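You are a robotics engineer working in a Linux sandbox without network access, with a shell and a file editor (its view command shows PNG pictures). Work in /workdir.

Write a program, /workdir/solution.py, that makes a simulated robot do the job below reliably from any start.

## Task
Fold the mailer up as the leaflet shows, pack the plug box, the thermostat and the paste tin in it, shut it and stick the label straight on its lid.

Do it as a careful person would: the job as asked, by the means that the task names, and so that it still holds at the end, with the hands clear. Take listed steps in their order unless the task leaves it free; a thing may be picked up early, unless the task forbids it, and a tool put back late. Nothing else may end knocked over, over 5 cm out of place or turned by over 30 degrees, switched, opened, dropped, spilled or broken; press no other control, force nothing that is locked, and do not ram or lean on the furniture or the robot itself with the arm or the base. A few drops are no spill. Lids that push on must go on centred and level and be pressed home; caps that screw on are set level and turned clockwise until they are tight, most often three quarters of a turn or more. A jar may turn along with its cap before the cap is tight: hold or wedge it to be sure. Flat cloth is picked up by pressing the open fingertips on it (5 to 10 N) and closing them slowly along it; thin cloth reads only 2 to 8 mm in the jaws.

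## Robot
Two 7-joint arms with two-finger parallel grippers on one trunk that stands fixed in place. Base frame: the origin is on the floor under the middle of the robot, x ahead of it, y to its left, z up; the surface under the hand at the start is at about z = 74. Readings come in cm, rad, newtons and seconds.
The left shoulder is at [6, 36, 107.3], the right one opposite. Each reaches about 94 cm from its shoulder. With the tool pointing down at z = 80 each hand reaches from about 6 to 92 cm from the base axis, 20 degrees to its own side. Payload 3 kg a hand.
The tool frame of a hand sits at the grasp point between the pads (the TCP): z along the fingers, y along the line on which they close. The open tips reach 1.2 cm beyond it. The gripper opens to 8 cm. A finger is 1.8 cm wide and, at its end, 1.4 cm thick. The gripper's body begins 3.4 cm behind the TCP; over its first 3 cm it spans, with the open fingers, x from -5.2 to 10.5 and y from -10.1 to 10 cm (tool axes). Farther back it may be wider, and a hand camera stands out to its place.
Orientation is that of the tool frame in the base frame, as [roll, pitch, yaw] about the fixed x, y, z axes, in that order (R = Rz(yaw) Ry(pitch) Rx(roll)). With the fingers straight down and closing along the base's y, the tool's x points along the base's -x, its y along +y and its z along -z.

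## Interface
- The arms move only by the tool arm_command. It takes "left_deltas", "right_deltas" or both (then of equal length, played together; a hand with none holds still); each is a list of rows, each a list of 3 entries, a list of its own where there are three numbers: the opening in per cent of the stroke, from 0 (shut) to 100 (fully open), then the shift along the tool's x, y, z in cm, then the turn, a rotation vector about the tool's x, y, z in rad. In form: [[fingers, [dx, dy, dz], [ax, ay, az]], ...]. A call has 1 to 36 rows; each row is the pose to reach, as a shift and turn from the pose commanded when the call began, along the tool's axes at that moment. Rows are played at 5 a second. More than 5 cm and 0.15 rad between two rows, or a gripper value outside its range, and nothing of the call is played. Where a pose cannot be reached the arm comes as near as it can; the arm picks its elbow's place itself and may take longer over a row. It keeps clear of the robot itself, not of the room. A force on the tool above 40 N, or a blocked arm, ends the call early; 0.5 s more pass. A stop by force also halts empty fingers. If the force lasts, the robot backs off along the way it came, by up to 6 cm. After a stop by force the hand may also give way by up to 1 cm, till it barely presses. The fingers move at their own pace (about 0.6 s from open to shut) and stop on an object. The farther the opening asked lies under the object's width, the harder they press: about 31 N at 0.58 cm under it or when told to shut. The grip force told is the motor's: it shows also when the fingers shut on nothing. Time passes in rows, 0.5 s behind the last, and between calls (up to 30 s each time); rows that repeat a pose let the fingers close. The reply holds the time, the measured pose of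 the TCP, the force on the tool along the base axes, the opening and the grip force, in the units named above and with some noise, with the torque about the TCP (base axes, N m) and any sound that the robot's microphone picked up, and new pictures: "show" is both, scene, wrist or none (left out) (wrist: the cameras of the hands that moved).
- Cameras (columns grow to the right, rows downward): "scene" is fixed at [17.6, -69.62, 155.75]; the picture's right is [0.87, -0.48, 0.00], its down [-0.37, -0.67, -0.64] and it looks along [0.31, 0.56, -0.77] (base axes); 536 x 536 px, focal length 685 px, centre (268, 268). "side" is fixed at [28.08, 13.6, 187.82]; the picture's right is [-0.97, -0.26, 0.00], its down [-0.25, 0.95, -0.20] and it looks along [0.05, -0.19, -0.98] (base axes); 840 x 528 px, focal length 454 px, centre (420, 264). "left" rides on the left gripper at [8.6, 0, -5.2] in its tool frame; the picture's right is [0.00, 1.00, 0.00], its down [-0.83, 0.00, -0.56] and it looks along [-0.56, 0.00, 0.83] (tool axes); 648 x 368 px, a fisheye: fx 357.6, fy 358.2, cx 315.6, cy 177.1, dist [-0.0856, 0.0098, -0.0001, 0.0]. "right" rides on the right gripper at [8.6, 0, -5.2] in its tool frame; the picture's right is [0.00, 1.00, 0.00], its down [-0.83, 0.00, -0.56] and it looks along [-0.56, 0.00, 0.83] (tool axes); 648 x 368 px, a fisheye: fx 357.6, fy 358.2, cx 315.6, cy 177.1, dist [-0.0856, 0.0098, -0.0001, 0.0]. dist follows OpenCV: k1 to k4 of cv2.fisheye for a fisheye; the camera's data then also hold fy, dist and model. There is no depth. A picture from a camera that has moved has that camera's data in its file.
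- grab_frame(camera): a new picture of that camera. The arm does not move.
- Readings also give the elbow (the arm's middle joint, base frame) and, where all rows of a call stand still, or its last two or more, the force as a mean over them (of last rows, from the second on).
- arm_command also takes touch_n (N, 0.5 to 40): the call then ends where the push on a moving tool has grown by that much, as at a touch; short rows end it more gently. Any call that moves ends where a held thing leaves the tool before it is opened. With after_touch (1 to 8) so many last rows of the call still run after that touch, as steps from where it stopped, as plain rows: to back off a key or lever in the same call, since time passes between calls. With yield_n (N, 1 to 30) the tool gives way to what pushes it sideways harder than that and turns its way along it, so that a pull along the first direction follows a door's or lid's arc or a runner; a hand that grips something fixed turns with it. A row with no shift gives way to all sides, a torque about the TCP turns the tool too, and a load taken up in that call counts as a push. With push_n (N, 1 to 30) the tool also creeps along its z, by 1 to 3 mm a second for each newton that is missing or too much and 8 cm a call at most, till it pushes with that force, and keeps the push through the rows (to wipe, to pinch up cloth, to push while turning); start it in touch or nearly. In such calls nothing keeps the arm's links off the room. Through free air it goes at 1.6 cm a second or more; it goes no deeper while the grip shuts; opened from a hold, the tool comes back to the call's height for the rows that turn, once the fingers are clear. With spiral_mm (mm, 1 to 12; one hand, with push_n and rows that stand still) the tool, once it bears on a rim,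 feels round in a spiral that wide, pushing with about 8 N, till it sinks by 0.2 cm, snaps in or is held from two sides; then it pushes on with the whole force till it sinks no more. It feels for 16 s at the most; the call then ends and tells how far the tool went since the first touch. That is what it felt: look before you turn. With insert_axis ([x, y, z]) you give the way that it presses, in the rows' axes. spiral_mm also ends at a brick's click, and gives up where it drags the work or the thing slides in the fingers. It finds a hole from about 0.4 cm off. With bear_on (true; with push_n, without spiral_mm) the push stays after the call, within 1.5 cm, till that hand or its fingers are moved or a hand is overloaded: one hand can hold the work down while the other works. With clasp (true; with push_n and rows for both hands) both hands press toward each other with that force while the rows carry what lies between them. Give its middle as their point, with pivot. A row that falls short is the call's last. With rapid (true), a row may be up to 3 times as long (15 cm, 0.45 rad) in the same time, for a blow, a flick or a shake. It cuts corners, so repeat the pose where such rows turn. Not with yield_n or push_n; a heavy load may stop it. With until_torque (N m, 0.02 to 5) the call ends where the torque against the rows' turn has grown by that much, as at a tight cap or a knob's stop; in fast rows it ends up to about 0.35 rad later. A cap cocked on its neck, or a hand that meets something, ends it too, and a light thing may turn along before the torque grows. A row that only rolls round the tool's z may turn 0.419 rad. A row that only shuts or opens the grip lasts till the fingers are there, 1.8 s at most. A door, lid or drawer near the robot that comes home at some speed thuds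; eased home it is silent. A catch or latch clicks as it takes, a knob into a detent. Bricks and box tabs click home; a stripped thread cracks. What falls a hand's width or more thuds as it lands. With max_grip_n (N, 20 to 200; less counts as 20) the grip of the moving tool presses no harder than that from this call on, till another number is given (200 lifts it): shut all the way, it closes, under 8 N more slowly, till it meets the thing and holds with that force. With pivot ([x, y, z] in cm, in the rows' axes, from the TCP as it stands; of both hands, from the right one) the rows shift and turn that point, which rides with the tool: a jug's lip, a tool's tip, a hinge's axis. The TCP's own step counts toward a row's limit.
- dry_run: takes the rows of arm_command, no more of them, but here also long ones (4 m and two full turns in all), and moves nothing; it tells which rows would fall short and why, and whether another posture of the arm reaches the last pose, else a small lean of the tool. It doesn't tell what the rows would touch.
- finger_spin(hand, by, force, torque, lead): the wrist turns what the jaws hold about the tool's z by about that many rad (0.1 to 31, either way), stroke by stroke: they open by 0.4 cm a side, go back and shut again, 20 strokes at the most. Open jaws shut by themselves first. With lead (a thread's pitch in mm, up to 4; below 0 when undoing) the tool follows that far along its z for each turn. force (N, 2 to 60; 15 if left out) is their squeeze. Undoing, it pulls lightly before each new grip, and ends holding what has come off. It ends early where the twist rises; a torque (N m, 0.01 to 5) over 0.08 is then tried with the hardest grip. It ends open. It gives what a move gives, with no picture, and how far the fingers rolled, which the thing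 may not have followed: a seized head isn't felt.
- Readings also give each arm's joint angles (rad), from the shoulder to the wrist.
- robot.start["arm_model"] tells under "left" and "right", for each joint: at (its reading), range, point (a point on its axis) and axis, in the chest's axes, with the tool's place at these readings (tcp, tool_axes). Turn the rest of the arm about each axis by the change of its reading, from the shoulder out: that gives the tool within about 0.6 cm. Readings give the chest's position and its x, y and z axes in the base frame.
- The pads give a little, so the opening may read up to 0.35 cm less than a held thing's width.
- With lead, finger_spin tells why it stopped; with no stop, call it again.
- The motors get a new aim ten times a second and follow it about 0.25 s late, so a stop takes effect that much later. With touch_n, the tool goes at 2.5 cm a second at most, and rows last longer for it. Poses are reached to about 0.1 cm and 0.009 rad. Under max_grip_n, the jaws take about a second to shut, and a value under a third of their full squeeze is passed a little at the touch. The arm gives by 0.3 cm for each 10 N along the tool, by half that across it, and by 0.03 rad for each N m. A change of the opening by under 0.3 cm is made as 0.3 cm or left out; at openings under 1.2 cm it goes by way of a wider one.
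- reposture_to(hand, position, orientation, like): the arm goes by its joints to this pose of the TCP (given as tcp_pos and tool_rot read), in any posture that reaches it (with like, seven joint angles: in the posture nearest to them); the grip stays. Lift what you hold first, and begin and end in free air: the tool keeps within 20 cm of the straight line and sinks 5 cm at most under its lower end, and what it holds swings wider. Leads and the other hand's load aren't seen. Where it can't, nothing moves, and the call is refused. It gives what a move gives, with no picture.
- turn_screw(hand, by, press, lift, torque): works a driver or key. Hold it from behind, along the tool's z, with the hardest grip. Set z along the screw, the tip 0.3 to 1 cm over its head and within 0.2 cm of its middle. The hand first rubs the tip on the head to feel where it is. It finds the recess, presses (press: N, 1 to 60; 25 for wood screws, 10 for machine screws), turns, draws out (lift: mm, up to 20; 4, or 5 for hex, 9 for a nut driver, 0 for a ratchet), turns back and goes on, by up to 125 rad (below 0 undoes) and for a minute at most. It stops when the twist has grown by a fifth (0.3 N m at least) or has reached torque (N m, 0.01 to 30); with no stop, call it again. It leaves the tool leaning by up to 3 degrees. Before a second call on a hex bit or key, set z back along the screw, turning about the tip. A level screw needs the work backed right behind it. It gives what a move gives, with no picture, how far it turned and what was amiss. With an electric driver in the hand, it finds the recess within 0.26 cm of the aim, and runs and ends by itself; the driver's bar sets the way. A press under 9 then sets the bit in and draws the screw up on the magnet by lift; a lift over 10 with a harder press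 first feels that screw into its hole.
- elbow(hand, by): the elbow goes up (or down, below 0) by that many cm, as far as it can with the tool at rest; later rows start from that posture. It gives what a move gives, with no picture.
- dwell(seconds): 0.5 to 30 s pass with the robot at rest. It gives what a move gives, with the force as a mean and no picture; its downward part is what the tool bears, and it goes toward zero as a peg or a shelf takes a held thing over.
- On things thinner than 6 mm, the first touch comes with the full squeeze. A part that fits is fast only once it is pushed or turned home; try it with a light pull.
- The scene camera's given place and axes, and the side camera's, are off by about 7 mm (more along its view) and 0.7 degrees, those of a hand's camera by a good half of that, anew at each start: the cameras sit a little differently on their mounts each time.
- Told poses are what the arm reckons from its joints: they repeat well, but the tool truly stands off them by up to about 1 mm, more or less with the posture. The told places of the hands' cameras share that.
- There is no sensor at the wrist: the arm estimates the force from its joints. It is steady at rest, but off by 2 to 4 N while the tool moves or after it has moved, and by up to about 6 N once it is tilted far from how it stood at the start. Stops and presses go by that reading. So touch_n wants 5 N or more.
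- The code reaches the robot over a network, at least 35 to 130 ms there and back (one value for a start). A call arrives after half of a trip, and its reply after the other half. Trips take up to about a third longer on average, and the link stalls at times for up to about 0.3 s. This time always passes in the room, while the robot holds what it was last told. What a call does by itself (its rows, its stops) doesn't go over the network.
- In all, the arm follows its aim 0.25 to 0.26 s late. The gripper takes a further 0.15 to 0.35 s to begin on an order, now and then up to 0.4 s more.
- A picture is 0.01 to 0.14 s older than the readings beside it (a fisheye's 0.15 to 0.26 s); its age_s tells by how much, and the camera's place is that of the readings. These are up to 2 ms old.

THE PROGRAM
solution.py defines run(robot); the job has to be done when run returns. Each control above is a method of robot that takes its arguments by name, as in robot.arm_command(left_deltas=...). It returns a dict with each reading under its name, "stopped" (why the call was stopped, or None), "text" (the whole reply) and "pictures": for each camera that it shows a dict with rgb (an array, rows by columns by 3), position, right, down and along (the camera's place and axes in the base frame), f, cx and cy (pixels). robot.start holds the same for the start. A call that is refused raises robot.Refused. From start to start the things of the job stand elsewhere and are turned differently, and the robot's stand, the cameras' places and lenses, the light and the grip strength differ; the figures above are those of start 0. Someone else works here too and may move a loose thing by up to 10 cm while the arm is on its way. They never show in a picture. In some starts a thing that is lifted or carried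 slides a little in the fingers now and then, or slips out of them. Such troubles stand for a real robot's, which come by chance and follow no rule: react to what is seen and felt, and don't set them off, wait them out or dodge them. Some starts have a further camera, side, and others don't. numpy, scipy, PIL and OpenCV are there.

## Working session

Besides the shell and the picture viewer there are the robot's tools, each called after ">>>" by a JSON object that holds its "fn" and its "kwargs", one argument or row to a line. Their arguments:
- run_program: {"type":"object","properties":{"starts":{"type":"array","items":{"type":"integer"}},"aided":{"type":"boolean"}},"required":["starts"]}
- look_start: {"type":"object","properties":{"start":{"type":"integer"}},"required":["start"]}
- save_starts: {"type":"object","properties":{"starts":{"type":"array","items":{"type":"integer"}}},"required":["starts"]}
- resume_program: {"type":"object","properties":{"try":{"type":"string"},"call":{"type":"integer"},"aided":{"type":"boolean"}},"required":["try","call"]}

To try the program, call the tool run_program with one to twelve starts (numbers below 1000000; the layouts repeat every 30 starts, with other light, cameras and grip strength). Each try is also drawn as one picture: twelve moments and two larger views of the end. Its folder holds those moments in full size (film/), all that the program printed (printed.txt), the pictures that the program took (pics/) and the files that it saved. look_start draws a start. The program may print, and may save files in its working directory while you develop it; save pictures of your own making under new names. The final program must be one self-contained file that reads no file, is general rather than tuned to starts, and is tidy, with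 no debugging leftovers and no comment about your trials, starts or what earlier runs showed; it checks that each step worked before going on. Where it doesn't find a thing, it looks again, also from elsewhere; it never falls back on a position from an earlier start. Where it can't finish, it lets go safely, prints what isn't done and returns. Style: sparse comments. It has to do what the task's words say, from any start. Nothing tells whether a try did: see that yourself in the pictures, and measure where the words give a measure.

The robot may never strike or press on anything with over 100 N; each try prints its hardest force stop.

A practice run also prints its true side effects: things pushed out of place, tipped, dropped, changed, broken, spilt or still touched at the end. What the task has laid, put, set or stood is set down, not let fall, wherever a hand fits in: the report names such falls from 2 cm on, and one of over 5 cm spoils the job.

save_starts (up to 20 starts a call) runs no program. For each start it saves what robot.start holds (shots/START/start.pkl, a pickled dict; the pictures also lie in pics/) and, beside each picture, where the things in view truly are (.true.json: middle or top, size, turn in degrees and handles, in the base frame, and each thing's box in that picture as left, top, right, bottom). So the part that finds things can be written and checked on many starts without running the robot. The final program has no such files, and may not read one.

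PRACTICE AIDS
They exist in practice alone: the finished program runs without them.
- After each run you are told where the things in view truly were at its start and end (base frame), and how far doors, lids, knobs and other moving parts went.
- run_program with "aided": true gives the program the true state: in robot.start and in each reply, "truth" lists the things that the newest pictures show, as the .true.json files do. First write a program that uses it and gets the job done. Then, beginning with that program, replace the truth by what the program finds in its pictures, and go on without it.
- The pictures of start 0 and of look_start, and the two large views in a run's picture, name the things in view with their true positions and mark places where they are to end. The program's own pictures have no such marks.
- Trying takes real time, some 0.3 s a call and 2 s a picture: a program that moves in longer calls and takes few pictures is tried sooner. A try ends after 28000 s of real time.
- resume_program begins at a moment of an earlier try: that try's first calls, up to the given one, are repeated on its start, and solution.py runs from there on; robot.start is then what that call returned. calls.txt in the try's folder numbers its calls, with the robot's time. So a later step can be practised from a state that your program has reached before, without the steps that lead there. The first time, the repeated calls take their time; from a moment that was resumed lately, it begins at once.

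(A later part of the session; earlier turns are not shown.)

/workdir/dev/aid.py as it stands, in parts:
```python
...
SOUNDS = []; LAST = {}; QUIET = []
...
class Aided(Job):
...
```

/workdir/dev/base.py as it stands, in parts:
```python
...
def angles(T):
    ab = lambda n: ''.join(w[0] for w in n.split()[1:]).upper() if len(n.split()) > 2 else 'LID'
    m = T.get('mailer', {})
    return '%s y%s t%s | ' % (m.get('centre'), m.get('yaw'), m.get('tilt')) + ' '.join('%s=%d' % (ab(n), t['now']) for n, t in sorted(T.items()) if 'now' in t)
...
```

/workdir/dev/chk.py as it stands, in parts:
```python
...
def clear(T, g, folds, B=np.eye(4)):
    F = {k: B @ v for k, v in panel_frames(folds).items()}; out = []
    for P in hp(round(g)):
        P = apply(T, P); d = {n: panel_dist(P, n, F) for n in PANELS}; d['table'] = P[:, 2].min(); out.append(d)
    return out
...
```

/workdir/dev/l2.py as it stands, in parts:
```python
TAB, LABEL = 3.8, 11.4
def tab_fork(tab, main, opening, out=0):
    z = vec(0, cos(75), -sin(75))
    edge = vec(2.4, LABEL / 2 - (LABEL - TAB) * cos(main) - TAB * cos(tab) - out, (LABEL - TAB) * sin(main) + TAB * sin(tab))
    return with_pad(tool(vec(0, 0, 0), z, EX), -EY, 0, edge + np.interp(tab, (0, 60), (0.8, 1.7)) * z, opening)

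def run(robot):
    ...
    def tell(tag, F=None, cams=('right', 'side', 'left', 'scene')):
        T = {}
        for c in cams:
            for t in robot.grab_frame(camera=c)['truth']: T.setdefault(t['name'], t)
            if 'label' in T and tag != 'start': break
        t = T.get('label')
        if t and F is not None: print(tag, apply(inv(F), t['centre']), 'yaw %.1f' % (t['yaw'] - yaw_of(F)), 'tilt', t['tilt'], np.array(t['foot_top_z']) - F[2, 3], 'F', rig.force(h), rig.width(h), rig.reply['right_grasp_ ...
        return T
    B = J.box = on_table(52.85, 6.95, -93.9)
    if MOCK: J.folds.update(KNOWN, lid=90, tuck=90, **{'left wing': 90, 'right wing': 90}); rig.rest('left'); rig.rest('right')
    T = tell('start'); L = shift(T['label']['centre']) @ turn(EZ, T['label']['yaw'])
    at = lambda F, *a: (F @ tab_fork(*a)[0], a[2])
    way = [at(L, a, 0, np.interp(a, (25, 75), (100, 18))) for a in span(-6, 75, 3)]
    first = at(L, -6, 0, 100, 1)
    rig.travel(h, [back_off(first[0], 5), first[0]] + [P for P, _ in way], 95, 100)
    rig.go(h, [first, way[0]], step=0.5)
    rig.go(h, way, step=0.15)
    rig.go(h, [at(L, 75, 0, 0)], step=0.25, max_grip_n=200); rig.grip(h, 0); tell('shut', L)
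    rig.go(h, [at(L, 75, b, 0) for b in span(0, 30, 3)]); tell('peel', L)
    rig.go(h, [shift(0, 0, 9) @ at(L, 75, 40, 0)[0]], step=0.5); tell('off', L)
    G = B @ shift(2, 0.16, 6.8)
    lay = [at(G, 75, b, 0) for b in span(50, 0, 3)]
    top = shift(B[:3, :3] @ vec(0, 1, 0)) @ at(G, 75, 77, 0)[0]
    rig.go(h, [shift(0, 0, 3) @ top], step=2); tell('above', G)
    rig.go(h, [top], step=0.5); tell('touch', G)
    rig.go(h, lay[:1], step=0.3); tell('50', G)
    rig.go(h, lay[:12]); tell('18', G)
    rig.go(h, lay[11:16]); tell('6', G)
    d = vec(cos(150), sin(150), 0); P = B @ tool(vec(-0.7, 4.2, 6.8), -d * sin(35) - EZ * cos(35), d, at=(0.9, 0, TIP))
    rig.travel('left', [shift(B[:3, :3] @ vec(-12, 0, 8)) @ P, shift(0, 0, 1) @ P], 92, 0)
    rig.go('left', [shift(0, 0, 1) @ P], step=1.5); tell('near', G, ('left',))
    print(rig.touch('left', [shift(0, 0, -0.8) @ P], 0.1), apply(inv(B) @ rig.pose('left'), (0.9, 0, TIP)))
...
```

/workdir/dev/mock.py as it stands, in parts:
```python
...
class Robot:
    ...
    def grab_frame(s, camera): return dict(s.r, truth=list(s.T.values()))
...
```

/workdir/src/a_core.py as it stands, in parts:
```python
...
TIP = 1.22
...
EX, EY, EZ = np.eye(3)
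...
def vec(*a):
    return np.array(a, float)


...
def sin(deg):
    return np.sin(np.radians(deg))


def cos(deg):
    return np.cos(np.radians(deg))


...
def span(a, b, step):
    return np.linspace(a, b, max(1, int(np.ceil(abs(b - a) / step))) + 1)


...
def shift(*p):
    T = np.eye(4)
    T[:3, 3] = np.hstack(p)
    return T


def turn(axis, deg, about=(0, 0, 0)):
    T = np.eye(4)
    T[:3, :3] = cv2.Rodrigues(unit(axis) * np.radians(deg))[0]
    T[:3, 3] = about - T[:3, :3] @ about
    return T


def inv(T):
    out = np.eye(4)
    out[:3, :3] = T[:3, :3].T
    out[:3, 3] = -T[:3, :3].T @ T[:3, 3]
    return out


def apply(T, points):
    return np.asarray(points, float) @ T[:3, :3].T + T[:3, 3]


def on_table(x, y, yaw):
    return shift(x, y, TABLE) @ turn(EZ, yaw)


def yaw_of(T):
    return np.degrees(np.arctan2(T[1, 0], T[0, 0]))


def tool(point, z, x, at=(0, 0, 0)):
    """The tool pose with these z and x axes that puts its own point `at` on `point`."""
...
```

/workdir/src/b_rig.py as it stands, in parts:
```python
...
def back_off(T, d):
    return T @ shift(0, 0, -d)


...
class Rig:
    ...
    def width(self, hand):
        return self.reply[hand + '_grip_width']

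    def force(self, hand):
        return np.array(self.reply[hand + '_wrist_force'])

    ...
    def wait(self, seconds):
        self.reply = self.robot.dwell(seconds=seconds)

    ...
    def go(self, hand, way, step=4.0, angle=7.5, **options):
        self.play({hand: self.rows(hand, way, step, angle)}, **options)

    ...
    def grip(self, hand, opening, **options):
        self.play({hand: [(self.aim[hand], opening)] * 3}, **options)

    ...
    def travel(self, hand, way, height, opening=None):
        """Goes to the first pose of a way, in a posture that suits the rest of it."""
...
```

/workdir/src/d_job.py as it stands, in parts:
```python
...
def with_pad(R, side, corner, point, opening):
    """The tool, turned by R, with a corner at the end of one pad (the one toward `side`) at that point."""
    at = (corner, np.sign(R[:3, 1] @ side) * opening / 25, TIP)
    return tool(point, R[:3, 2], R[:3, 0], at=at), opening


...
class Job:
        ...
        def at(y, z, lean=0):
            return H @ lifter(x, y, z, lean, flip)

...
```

```bash
cd /workdir; python - <<'E'
s=open('dev/l2.py').read()
s=s.replace("    rig.go(h, way, step=0.15)\n","    for a, b in ((0, 13), (12, 19), (18, 23), (22, 28)): rig.go(h, way[a:b], step=0.15); tell('s%d' % (3 * b - 9), L)\n")
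i=s.index("    rig.go(h, [shift(0, 0, 3) @ top]")
s=s[:i]+'''    T = tell('off', L); up = T['label']['foot_top_z'][0] - L[2, 3] - 6.4; print('up', up)
    lay = [(P @ shift(0, 0, up), g) for P, g in lay]; top = top @ shift(0, 0, up)
    rig.go(h, [shift(0, 0, 3) @ top], step=2)
    rig.go(h, [top], step=0.5)
    rig.go(h, lay[:1], step=0.3)
    rig.go(h, lay); tell('0', G)
    d = vec(cos(150), sin(150), 0); P = B @ tool(vec(-0.5, 4.6, 6.8), -d * sin(35) - EZ * cos(35), d, at=(0.9, 0, TIP))
    rig.travel('left', [shift(B[:3, :3] @ vec(-12, 0, 8)) @ P, shift(0, 0, 1) @ P], 92, 0)
    rig.go('left', [shift(0, 0, 1) @ P], step=1.5); down = rig.aim[h]
    for z in (0.3, 0.03, -0.05, -0.15, -0.3):
        rig.go('left', [shift(0, 0, z) @ P], step=0.1); rig.wait(0.6); F = rig.force('left')[2]
        rig.go('left', [shift(0, 0, 1) @ P], step=0.3)
        rig.go(h, [shift(B[:3, :3] @ vec(0, -0.6, 1)) @ down], step=0.2); tell('z%.2f F%.1f' % (z, F), G)
        rig.go(h, [down], step=0.2)
    rig.go(h, [shift(B[:3, :3] @ vec(0, 2.5, 4)) @ down], step=0.3); tell('lift', G, ('left',))
    rig.go(h, [shift(B[:3, :3] @ vec(0, 6, 8)) @ down], step=0.3); tell('lift', G, ('left',))
'''
open('dev/l3.py','w').write(s)
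E
./mk l3
```

```text
(no output)
```

>>> {"fn": "resume_program", "kwargs": {
  "try": "078_start15",
  "call": 438,
  "aided": true
}}

```text
start 15: the program ran to its end; ended at 923 s after 64 calls; force stops 0; side effects: order label is still touched; picture: runs/085_start15/film.png
truly, at the start (base frame, cm): mailer middle [54.0, -5.3, 74.1], turned -83.0 degrees; plug box middle [47.8, 32.7, 74.9], turned -22.0 degrees; mailer inside top [54.4, -5.3, 74.3], turned -83.0 degrees; thermostat middle [82.0, 23.6, 76.2], turned 160.0 degrees; paste tin middle [58.5, 25.8, 75.2], turned 167.0 degrees; label middle [64.7, -35.7, 81.5], turned -121.0 degrees; label feeder middle [66.9, -37.0, 77.7], turned -121.0 degrees; mailer left inner wall middle [51.6, 14.3, 74.1], turned to 0.0 degrees (shut 90.0, open 0.0); mailer right inner wall middle [56.4, -24.9, 74.1], turned to 0.0 degrees (shut 90.0, open 0.0); mailer right wall top middle [56.0, -21.4, 74.1], turned to 0.0 degrees (shut 90.0, open 0.0); mailer right outer wall middle [55.5, -17.8, 74.1], turned to 0.0 degrees (shut 90.0, open 0.0); mailer right back ear middle [64.6, -15.9, 74.1], turned to 0.0 degrees (shut 90.0, open 0.0); mailer left wall top middle [52.1, 10.8, 74.1], turned to 0.0 degrees (shut 90.0, open 0.0); mailer left outer wall middle [52.5, 7.2, 74.1], turned to 0.0 degrees (shut 90.0, open 0.0); mailer right front ear middle [46.2, -18.1, 74.1], turned to -0.0 degrees (shut 90.0, open 0.0); mailer right lid wing middle [73.9, -13.6, 74.1], turned to 0.0 degrees (shut 90.0, open 0.0)
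truly, at the end (base frame, cm): mailer middle [53.0, 6.3, 74.1], turned -95.0 degrees; label middle [61.2, 3.3, 86.8], turned -165.0 degrees; mailer lid middle [53.1, 6.3, 80.4], turned to 91.3 degrees (shut 90.0, open 0.0); mailer back wall middle [59.1, 5.7, 77.4], turned to 90.7 degrees (shut 90.0, open 0.0); mailer left wall top middle [53.8, 15.3, 80.6], turned to 91.3 degrees (shut 90.0, open 0.0); mailer left lid wing middle [53.8, 14.5, 78.0], turned to 89.1 degrees (shut 90.0, open 0.0); mailer left back ear middle [57.2, 14.9, 77.2], turned to 89.6 degrees (shut 90.0, open 0.0); mailer left inner wall middle [53.8, 14.9, 77.4], turned to 88.1 degrees (shut 90.0, open 0.0); mailer right wall top middle [52.2, -2.7, 80.6], turned to 91.3 degrees (shut 90.0, open 0.0); mailer left outer wall middle [53.8, 15.6, 77.4], turned to 89.6 degrees (shut 90.0, open 0.0); mailer right lid wing middle [52.3, -1.9, 78.0], turned to 89.1 degrees (shut 90.0, open 0.0); mailer tuck flap middle [47.2, 6.8, 77.3], turned to 88.3 degrees (shut 90.0, open 0.0); mailer front wall middle [46.8, 6.8, 77.4], turned to 89.3 degrees (shut 90.0, open 0.0); mailer right inner wall middle [52.2, -2.3, 77.4], turned to 88.1 degrees (shut 90.0, open 0.0); mailer right outer wall middle [52.2, -3.0, 77.4], turned to 89.6 degrees (shut 90.0, open 0.0); leaflet middle [94.3, -12.0, 87.3], turned -101.0 degrees
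truly, parts that move: mailer left inner wall turns from 90 (shut) to 0 (open) degrees: 0 at the start, 0 to 88.1 on the way, 88.1 at the end; mailer right inner wall turns from 90 (shut) to 0 (open) degrees: 0 at the start, 0 to 88.1 on the way, 88.1 at the end; mailer right wall top turns from 90 (shut) to 0 (open) degrees: 0 at the start, 0 to 91.4 on the way, 91.3 at the end; mailer right outer wall turns from 90 (shut) to 0 (open) degrees: 0 at the start, 0 to 89.6 on the way, 89.6 at the end; mailer right back ear turns from 90 (shut) to 0 (open) degrees: 0 at the start, 0 to 0 on the way, 0 at the end; mailer left wall top turns from 90 (shut) to 0 (open) degrees: 0 at the start, 0 to 91.4 on the way, 91.3 at the end; mailer left outer wall turns from 90 (shut) to 0 (open) degrees: 0 at the start, 0 to 89.6 on the way, 89.6 at the end; mailer right front ear turns from 90 (shut) to 0 (open) degrees: -0 at the start, -0 to 89.5 on the way, 89.5 at the end
s30 [0.07 0.27 1.1 ] yaw 0.0 tilt 0 [0.  2.2] F [-0.7  1.8  0.7] 7.33 0.0 
s48 [0.02 0.36 1.7 ] yaw 0.0 tilt 20 [0.  3.4] F [-0.1  1.   1.1] 5.03 0.0 
s60 [-0.    0.58  2.  ] yaw 0.0 tilt 25 [0.  4.1] F [-0.5  0.7  0.9] 3.43 0.0 
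s75 [0.02 0.94 2.5 ] yaw 0.0 tilt 33 [0. 5.] F [-1.2  1.2  0.8] 1.43 0.1 
shut [-0.    0.58  2.  ] yaw 1.0 tilt 20 [0.  4.1] F [-1.3  1.8  1.1] 0.89 27.7 
peel [0.14 0.55 3.9 ] yaw 3.0 tilt 45 [0.  7.9] F [-1.9  1.   0.3] 0.89 28.7 
off [ 0.19  1.05 13.8 ] yaw 4.0 tilt 47 [ 9.7 17.9] F [-0.3  2.   0. ] 0.9 28.1 
off [ 0.19  1.05 13.8 ] yaw 4.0 tilt 47 [ 9.7 17.9] F [-0.3  2.   0. ] 0.9 28.1 
up 3.3000000000000025
0 [0.8  2.09 1.6 ] yaw -8.1 tilt 17 [-0.3  3.4] F [-3.1 -4.4 25.6] 0.94 28.1 
z0.30 F-0.3 [2.75 1.52 2.6 ] yaw -32.1 tilt 41 [-0.2  5.4] F [1.8 1.5 6.7] 0.94 27.5 
z0.03 F-0.6 [2.44 1.6  2.5 ] yaw -29.1 tilt 40 [-0.2  5.3] F [1.5 2.3 6.2] 0.96 27.8 
z-0.05 F-0.9 [2.44 1.6  2.5 ] yaw -29.1 tilt 41 [-0.2  5.3] F [2.6 2.6 5.5] 0.97 27.7 
z-0.15 F1.3 [2.54 1.6  2.6 ] yaw -30.1 tilt 42 [-0.2  5.4] F [1.4 3.8 6.4] 0.98 27.5 
z-0.30 F3.5 [2.54 1.6  2.6 ] yaw -31.1 tilt 44 [-0.2  5.5] F [-0.1  2.2  7.1] 1.01 28.0 
lift [1.52 4.84 3.8 ] yaw -32.1 tilt 52 [-0.8  8.3] F [-2.4  1.6 -1. ] 1.04 28.1 
lift [1.07 8.42 6.  ] yaw -70.1 tilt 77 [ 1. 11.] F [-2.5  2.   1.3] 1.06 28.2
```

```bash
cd /workdir; ls runs/085*/pics | grep png | head -12 | tr '\n' ' '; python - <<'E'
import glob,cv2,numpy as np
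fs=sorted(glob.glob('/workdir/runs/085*/pics/*_right.png'))[1:7]
ims=[cv2.imread(f) for f in fs]
cv2.imwrite('/workdir/pics/a.png',np.vstack([np.hstack(ims[i:i+2]) for i in (0,2,4)]))
E
```

```text
508_right.png 509_side.png 510_left.png 511_scene.png 515_right.png 517_right.png 519_right.png 521_right.png 524_right.png 526_right.png 528_right.png 529_right.png 
```

View /workdir/pics/a.png

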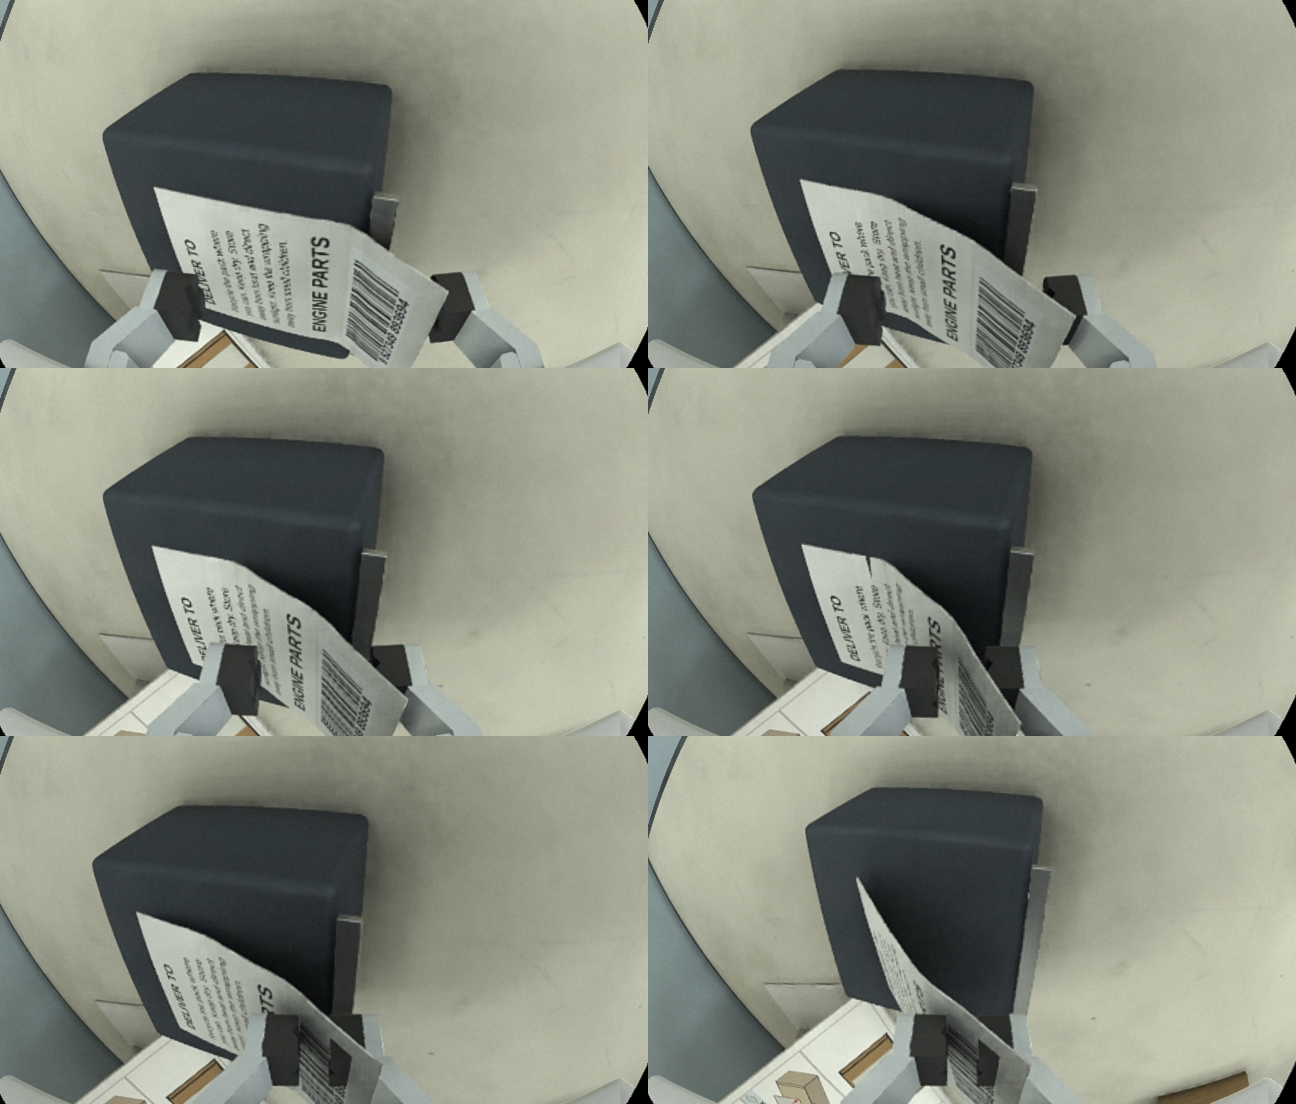

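```bash
cd /workdir
python - <<'E'
s=open('dev/l3.py').read()
s=s.replace("np.interp(tab, (0, 60), (0.8, 1.7))","np.interp(tab, (0, 45), (1.7, 1.3))")
s=s.replace("z = vec(0, cos(75), -sin(75))","z = vec(0, cos(70), -sin(70))").replace("vec(2.4, LABEL","vec(2.0, LABEL")
i=s.index("    way = [at(L, a"); j=s.index("    rig.go(h, [at(L, 75, 0, 0)], step=0.25")
s=s[:i]+'''    for k, (dy, dz) in enumerate(((0, 0), (0.2, 0), (-0.2, 0), (0, 0.2), (0, -0.2), (0.35, 0), (-0.35, 0), (0, 0))):
        M = L @ shift(0, dy, dz)
        way = [at(M, a, 0, np.interp(a, (35, 70), (100, 18))) for a in span(-8, 70, 3)]
        first = at(M, -8, 0, 100, 0.6)
        if not k: rig.travel(h, [back_off(first[0], 5), first[0]] + [P for P, _ in way], 95, 100)
        rig.go(h, [first, way[0]], step=0.5)
        rig.go(h, way[:14], step=0.2); tell('%s 31' % [dy, dz], L)
        rig.go(h, way[13:], step=0.2); T = tell('  70', L)
        if k == 7 or T['label']['tilt'] > 5: break
        rig.go(h, [at(M, a, 0, np.interp(a, (35, 70), (100, 18)), np.interp(a, (0, 60), (1.0, 0))) for a in span(70, -8, 3)], step=0.3)
    if k < 7: return
'''+s[j:].replace("75","70")
s=s.replace(" - 6.4;"," - 6.25;").replace("'F', rig.force(h), rig.width(h), rig.reply['right_grasp_force'],","rig.width(h),")
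open('dev/l3.py','w').write(s)
E
./mk l3
```

```text
(no output)
```

>>> {"fn": "resume_program", "kwargs": {
  "try": "078_start15",
  "call": 438,
  "aided": true
}}

```text
start 15: the program ran to its end; ended at 888 s after 28 calls; force stops 0; side effects: order label is still touched; picture: runs/086_start15/film.png
truly, at the start (base frame, cm): mailer middle [54.0, -5.3, 74.1], turned -83.0 degrees; plug box middle [47.8, 32.7, 74.9], turned -22.0 degrees; mailer inside top [54.4, -5.3, 74.3], turned -83.0 degrees; thermostat middle [82.0, 23.6, 76.2], turned 160.0 degrees; paste tin middle [58.5, 25.8, 75.2], turned 167.0 degrees; label middle [64.7, -35.7, 81.5], turned -121.0 degrees; label feeder middle [66.9, -37.0, 77.7], turned -121.0 degrees; mailer left inner wall middle [51.6, 14.3, 74.1], turned to 0.0 degrees (shut 90.0, open 0.0); mailer right inner wall middle [56.4, -24.9, 74.1], turned to 0.0 degrees (shut 90.0, open 0.0); mailer right wall top middle [56.0, -21.4, 74.1], turned to 0.0 degrees (shut 90.0, open 0.0); mailer right outer wall middle [55.5, -17.8, 74.1], turned to 0.0 degrees (shut 90.0, open 0.0); mailer right back ear middle [64.6, -15.9, 74.1], turned to 0.0 degrees (shut 90.0, open 0.0); mailer left wall top middle [52.1, 10.8, 74.1], turned to 0.0 degrees (shut 90.0, open 0.0); mailer left outer wall middle [52.5, 7.2, 74.1], turned to 0.0 degrees (shut 90.0, open 0.0); mailer right front ear middle [46.2, -18.1, 74.1], turned to -0.0 degrees (shut 90.0, open 0.0); mailer right lid wing middle [73.9, -13.6, 74.1], turned to 0.0 degrees (shut 90.0, open 0.0)
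truly, at the end (base frame, cm): label middle [65.4, -36.2, 84.0], turned -121.0 degrees; label feeder middle [66.9, -37.0, 77.7], turned -121.0 degrees; mailer right wall top middle [52.3, -2.0, 80.6], turned to 91.4 degrees (shut 90.0, open 0.0); mailer right outer wall middle [52.2, -2.4, 77.4], turned to 89.6 degrees (shut 90.0, open 0.0); mailer right inner wall middle [52.3, -1.6, 77.4], turned to 88.0 degrees (shut 90.0, open 0.0); mailer right lid wing middle [52.4, -1.3, 78.1], turned to 89.1 degrees (shut 90.0, open 0.0); mailer left wall top middle [53.5, 16.0, 80.6], turned to 91.4 degrees (shut 90.0, open 0.0); leaflet middle [94.3, -12.0, 87.3], turned -101.0 degrees; mailer left outer wall middle [53.5, 16.3, 77.4], turned to 89.6 degrees (shut 90.0, open 0.0); mailer left lid wing middle [53.5, 15.2, 78.1], turned to 89.1 degrees (shut 90.0, open 0.0); mailer left inner wall middle [53.5, 15.6, 77.4], turned to 87.9 degrees (shut 90.0, open 0.0); mailer back wall middle [59.0, 6.6, 77.4], turned to 90.7 degrees (shut 90.0, open 0.0); mailer lid middle [53.0, 7.0, 80.5], turned to 90.7 degrees (shut 90.0, open 0.0)
truly, parts that move: mailer left inner wall turns from 90 (shut) to 0 (open) degrees: 0 at the start, 0 to 87.9 on the way, 87.9 at the end; mailer right inner wall turns from 90 (shut) to 0 (open) degrees: 0 at the start, 0 to 88 on the way, 88 at the end; mailer right wall top turns from 90 (shut) to 0 (open) degrees: 0 at the start, 0 to 91.4 on the way, 91.4 at the end; mailer right outer wall turns from 90 (shut) to 0 (open) degrees: 0 at the start, 0 to 89.6 on the way, 89.6 at the end; mailer right back ear turns from 90 (shut) to 0 (open) degrees: 0 at the start, 0 to 0 on the way, 0 at the end; mailer left wall top turns from 90 (shut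) to 0 (open) degrees: 0 at the start, 0 to 91.4 on the way, 91.4 at the end; mailer left outer wall turns from 90 (shut) to 0 (open) degrees: 0 at the start, 0 to 89.6 on the way, 89.6 at the end; mailer right front ear turns from 90 (shut) to 0 (open) degrees: -0 at the start, -0 to -0 on the way, -0 at the end
[0, 0] 31 [0.07 0.27 1.1 ] yaw 0.0 tilt 0 [0.  2.2] 7.98 
  70 [0.03 1.3  1.8 ] yaw 0.0 tilt 0 [0.  3.7] 1.48 
[0.2, 0] 31 [0.02 0.36 1.2 ] yaw 0.0 tilt 0 [0.  2.4] 7.99 
  70 [0.02 1.53 1.9 ] yaw 0.0 tilt 0 [0.  3.8] 1.39 
[-0.2, 0] 31 [0.03 0.14 1.  ] yaw 0.0 tilt 0 [0.  1.9] 8.0 
  70 [-0.    1.17  1.8 ] yaw 0.0 tilt 0 [0.  3.6] 1.45 
[0, 0.2] 31 [0.07 0.27 1.1 ] yaw 0.0 tilt 0 [0.  2.2] 8.0 
  70 [0.07 0.86 2.5 ] yaw 0.0 tilt 32 [0. 5.] 1.4
```

```bash
cd /workdir; cat > dev/l3.py <<'E'

PART = 3.8
def label_fork(tab, middle, opening, lap, x=2.0):
    """In the label's frame: the fork with its near pad behind the tab, while the two hinges stand at these angles."""
    z = vec(0, cos(70), -sin(70))
    edge = vec(x, PART * (0.5 - cos(middle) - cos(tab)), PART * (sin(middle) + sin(tab)))
    return with_pad(tool(vec(0, 0, 0), z, EX), -EY, 0, edge + lap * z, opening)

def run(robot):
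    J = Aided(robot); rig = J.rig; h = 'right'
    def tell(tag, F=None, cams=('right', 'side', 'left', 'scene')):
        T = {}
        for c in cams:
            for t in robot.grab_frame(camera=c)['truth']: T.setdefault(t['name'], t)
            if 'label' in T and tag != 'start': break
        t = T.get('label')
        if t and F is not None: print(tag, apply(inv(F), t['centre']), 'yaw %.1f' % (t['yaw'] - yaw_of(F)), 'tilt', t['tilt'], np.array(t['foot_top_z']) - F[2, 3], rig.width(h), ''.join(SOUNDS)); SOUNDS.clear()
        return T
    B = J.box = on_table(52.85, 6.95, -93.9)
    T = tell('start'); L = shift(T['label']['centre']) @ turn(EZ, T['label']['yaw'])
    at = lambda F, *a: (F @ label_fork(*a)[0], a[2])
    M = L @ shift(0, 0, 0.25)
    way = [at(M, a, 0, np.interp(a, (35, 70), (100, 18)), np.interp(a, (0, 45), (1.7, 1.3))) for a in span(-8, 70, 3)]
    first = M @ shift(0, -0.6, 0) @ inv(M) @ way[0][0]
    rig.travel(h, [back_off(first, 5), first] + [P for P, _ in way], 95, 100)
    rig.go(h, [first, way[0]], step=0.5)
    rig.go(h, way, step=0.2); tell('70', L)
    rig.grip(h, 0, max_grip_n=20); tell('shut', L)
    rig.grip(h, 0, max_grip_n=200); tell('hard', L); print(rig.reply['right_grasp_force'])
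    rig.go(h, [shift(L[:3, :3] @ vec(0, 1.5, 3)) @ rig.aim[h], shift(L[:3, :3] @ vec(0, 4, 12)) @ rig.aim[h]], step=0.5); tell('off', L)
    G = B @ shift(2, 0.16, 6.8); down = at(G, 70, 15, 0, 2.0)[0]
    lay = [G @ shift(0, y, z) @ inv(G) @ down for y, z in ((5.5, 9), (5.5, 6.3), (3.2, 5.4), (1.2, 3), (0.3, 1.2), (0, 0))]
    rig.go(h, lay[:1], step=2); rig.go(h, lay[1:], step=0.3); tell('0', G)
    d = vec(cos(150), sin(150), 0); P = B @ tool(vec(-0.5, 4.0, 6.8), -d * sin(35) - EZ * cos(35), d, at=(0.9, 0, TIP))
    rig.travel('left', [shift(B[:3, :3] @ vec(-12, 0, 8)) @ P, shift(0, 0, 1) @ P], 92, 0)
    rig.go('left', [shift(0, 0, 1) @ P], step=1.5)
    for z in (0.6, 0.0, -0.15, -0.3, -0.5):
        rig.go('left', [shift(0, 0, z) @ P], step=0.1); rig.wait(0.6); F = rig.force('left')[2]
        rig.go('left', [shift(0, 0, 1) @ P], step=0.3)
        rig.go(h, [shift(B[:3, :3] @ vec(0, 2.6, 4.6)) @ down], step=0.2); tell('z%.2f F%.1f' % (z, F), G)
        rig.go(h, [down], step=0.2)
    rig.go(h, [shift(B[:3, :3] @ vec(0, 2.6, 4.6)) @ down], step=0.3); tell('lift', G, ('left',))
    rig.go(h, [shift(B[:3, :3] @ vec(0, 3.6, 6.6)) @ down], step=0.3); tell('lift', G, ('left',)); print(rig.force(h))
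    rig.go(h, [shift(B[:3, :3] @ vec(0, 5, 9)) @ down], step=0.3); tell('lift', G, ('left',)); print(rig.force(h))
E
./mk l3
```

```text
(no output)
```

>>> {"fn": "resume_program", "kwargs": {
  "try": "078_start15",
  "call": 438,
  "aided": true
}}

```text
start 15: the program ran to its end; ended at 964 s after 58 calls; force stops 0; side effects: order label is still touched; picture: runs/087_start15/film.png
truly, at the start (base frame, cm): mailer middle [54.0, -5.3, 74.1], turned -83.0 degrees; plug box middle [47.8, 32.7, 74.9], turned -22.0 degrees; mailer inside top [54.4, -5.3, 74.3], turned -83.0 degrees; thermostat middle [82.0, 23.6, 76.2], turned 160.0 degrees; paste tin middle [58.5, 25.8, 75.2], turned 167.0 degrees; label middle [64.7, -35.7, 81.5], turned -121.0 degrees; label feeder middle [66.9, -37.0, 77.7], turned -121.0 degrees; mailer left inner wall middle [51.6, 14.3, 74.1], turned to 0.0 degrees (shut 90.0, open 0.0); mailer right inner wall middle [56.4, -24.9, 74.1], turned to 0.0 degrees (shut 90.0, open 0.0); mailer right wall top middle [56.0, -21.4, 74.1], turned to 0.0 degrees (shut 90.0, open 0.0); mailer right outer wall middle [55.5, -17.8, 74.1], turned to 0.0 degrees (shut 90.0, open 0.0); mailer right back ear middle [64.6, -15.9, 74.1], turned to 0.0 degrees (shut 90.0, open 0.0); mailer left wall top middle [52.1, 10.8, 74.1], turned to 0.0 degrees (shut 90.0, open 0.0); mailer left outer wall middle [52.5, 7.2, 74.1], turned to 0.0 degrees (shut 90.0, open 0.0); mailer right front ear middle [46.2, -18.1, 74.1], turned to -0.0 degrees (shut 90.0, open 0.0); mailer right lid wing middle [73.9, -13.6, 74.1], turned to 0.0 degrees (shut 90.0, open 0.0)
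truly, at the end (base frame, cm): mailer middle [50.9, 6.1, 74.1], turned -95.0 degrees; label middle [55.5, 3.8, 87.0], turned -93.0 degrees; mailer back wall middle [56.9, 5.5, 77.4], turned to 91.1 degrees (shut 90.0, open 0.0); mailer lid middle [50.9, 6.1, 80.4], turned to 91.0 degrees (shut 90.0, open 0.0); mailer left wall top middle [51.7, 15.1, 80.6], turned to 91.4 degrees (shut 90.0, open 0.0); mailer left back ear middle [55.1, 14.8, 77.2], turned to 89.6 degrees (shut 90.0, open 0.0); mailer left lid wing middle [51.7, 14.3, 78.0], turned to 89.1 degrees (shut 90.0, open 0.0); mailer left inner wall middle [51.7, 14.7, 77.4], turned to 88.0 degrees (shut 90.0, open 0.0); mailer left outer wall middle [51.8, 15.4, 77.4], turned to 89.6 degrees (shut 90.0, open 0.0); mailer right wall top middle [50.0, -2.9, 80.6], turned to 91.3 degrees (shut 90.0, open 0.0); mailer right lid wing middle [50.1, -2.1, 78.0], turned to 89.1 degrees (shut 90.0, open 0.0); mailer right inner wall middle [50.1, -2.5, 77.4], turned to 88.0 degrees (shut 90.0, open 0.0); mailer tuck flap middle [45.0, 6.7, 77.3], turned to 88.6 degrees (shut 90.0, open 0.0); mailer front wall middle [44.7, 6.7, 77.4], turned to 89.3 degrees (shut 90.0, open 0.0); mailer right outer wall middle [50.0, -3.2, 77.4], turned to 89.6 degrees (shut 90.0, open 0.0); leaflet middle [94.3, -12.0, 87.3], turned -101.0 degrees
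truly, parts that move: mailer left inner wall turns from 90 (shut) to 0 (open) degrees: 0 at the start, 0 to 88 on the way, 88 at the end; mailer right inner wall turns from 90 (shut) to 0 (open) degrees: 0 at the start, 0 to 88 on the way, 88 at the end; mailer right wall top turns from 90 (shut) to 0 (open) degrees: 0 at the start, 0 to 91.4 on the way, 91.3 at the end; mailer right outer wall turns from 90 (shut) to 0 (open) degrees: 0 at the start, 0 to 89.6 on the way, 89.6 at the end; mailer right back ear turns from 90 (shut) to 0 (open) degrees: 0 at the start, 0 to 0 on the way, 0 at the end; mailer left wall top turns from 90 (shut) to 0 (open) degrees: 0 at the start, 0 to 91.4 on the way, 91.4 at the end; mailer left outer wall turns from 90 (shut) to 0 (open) degrees: 0 at the start, 0 to 89.6 on the way, 89.6 at the end; mailer right front ear turns from 90 (shut) to 0 (open) degrees: -0 at the start, -0 to 89.5 on the way, 89.5 at the end
70 [0.03 1.3  1.9 ] yaw 0.0 tilt 0 [0.  3.7] 1.48 
shut [0.1  2.16 1.8 ] yaw 0.0 tilt 1 [0.  3.7] 0.04 
hard [0.02 2.11 1.8 ] yaw 0.0 tilt 0 [0.  3.6] 0.04 
27.8
off [ 0.02  3.28 10.2 ] yaw 0.0 tilt 74 [ 4.7 15.7] 0.04 
0 [0.02 1.83 1.6 ] yaw 0.9 tilt 1 [-0.2  3.4] 0.04 
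z0.60 F-2.3 [0.02 3.24 3.9 ] yaw -0.1 tilt 68 [-0.1  8. ] 0.04 
z0.00 F-0.9 [0.13 3.14 3.7 ] yaw -0.1 tilt 70 [-0.6  8. ] 0.02 
z-0.15 F3.9 [-0.06  3.03  3.3 ] yaw 0.9 tilt 62 [-1.4  8. ] 0.04 
z-0.30 F7.1 [0.04 2.94 3.1 ] yaw 0.9 tilt 62 [-1.7  7.9] 0.02 
z-0.50 F12.2 [-0.06  2.93  3.1 ] yaw 0.9 tilt 61 [-1.7  8. ] 0.02 
lift [-0.06  3.03  3.1 ] yaw 0.9 tilt 63 [-1.9  8. ] 0.02 
lift [0.01 3.44 4.5 ] yaw 1.9 tilt 86 [-0.6  9.7] 0.02 
[-2.4  0.9 -1. ]
lift [0.96 2.7  6.2 ] yaw 0.9 tilt 86 [ 0.2 12.2] 0.02 
[-2.3  2.6 -0.8]
```

```bash
cd /workdir; python - <<'E'
import glob,cv2,numpy as np
fs=sorted(glob.glob('/workdir/runs/087*/pics/*.png'))[4:]
fs=[fs[i] for i in (2,4,5,6,7,9,10,11,12)]+[fs[3]]
ims=[cv2.imread(f) for f in fs]
for im,f in zip(ims,fs): cv2.putText(im,f[-13:-4],(5,18),0,.6,(0,255,255),2)
cv2.imwrite('/workdir/pics/a.png',np.vstack([np.hstack(ims[i:i+2]) for i in (0,2,4,6,8)]))
E
```

```text
(no output)
```

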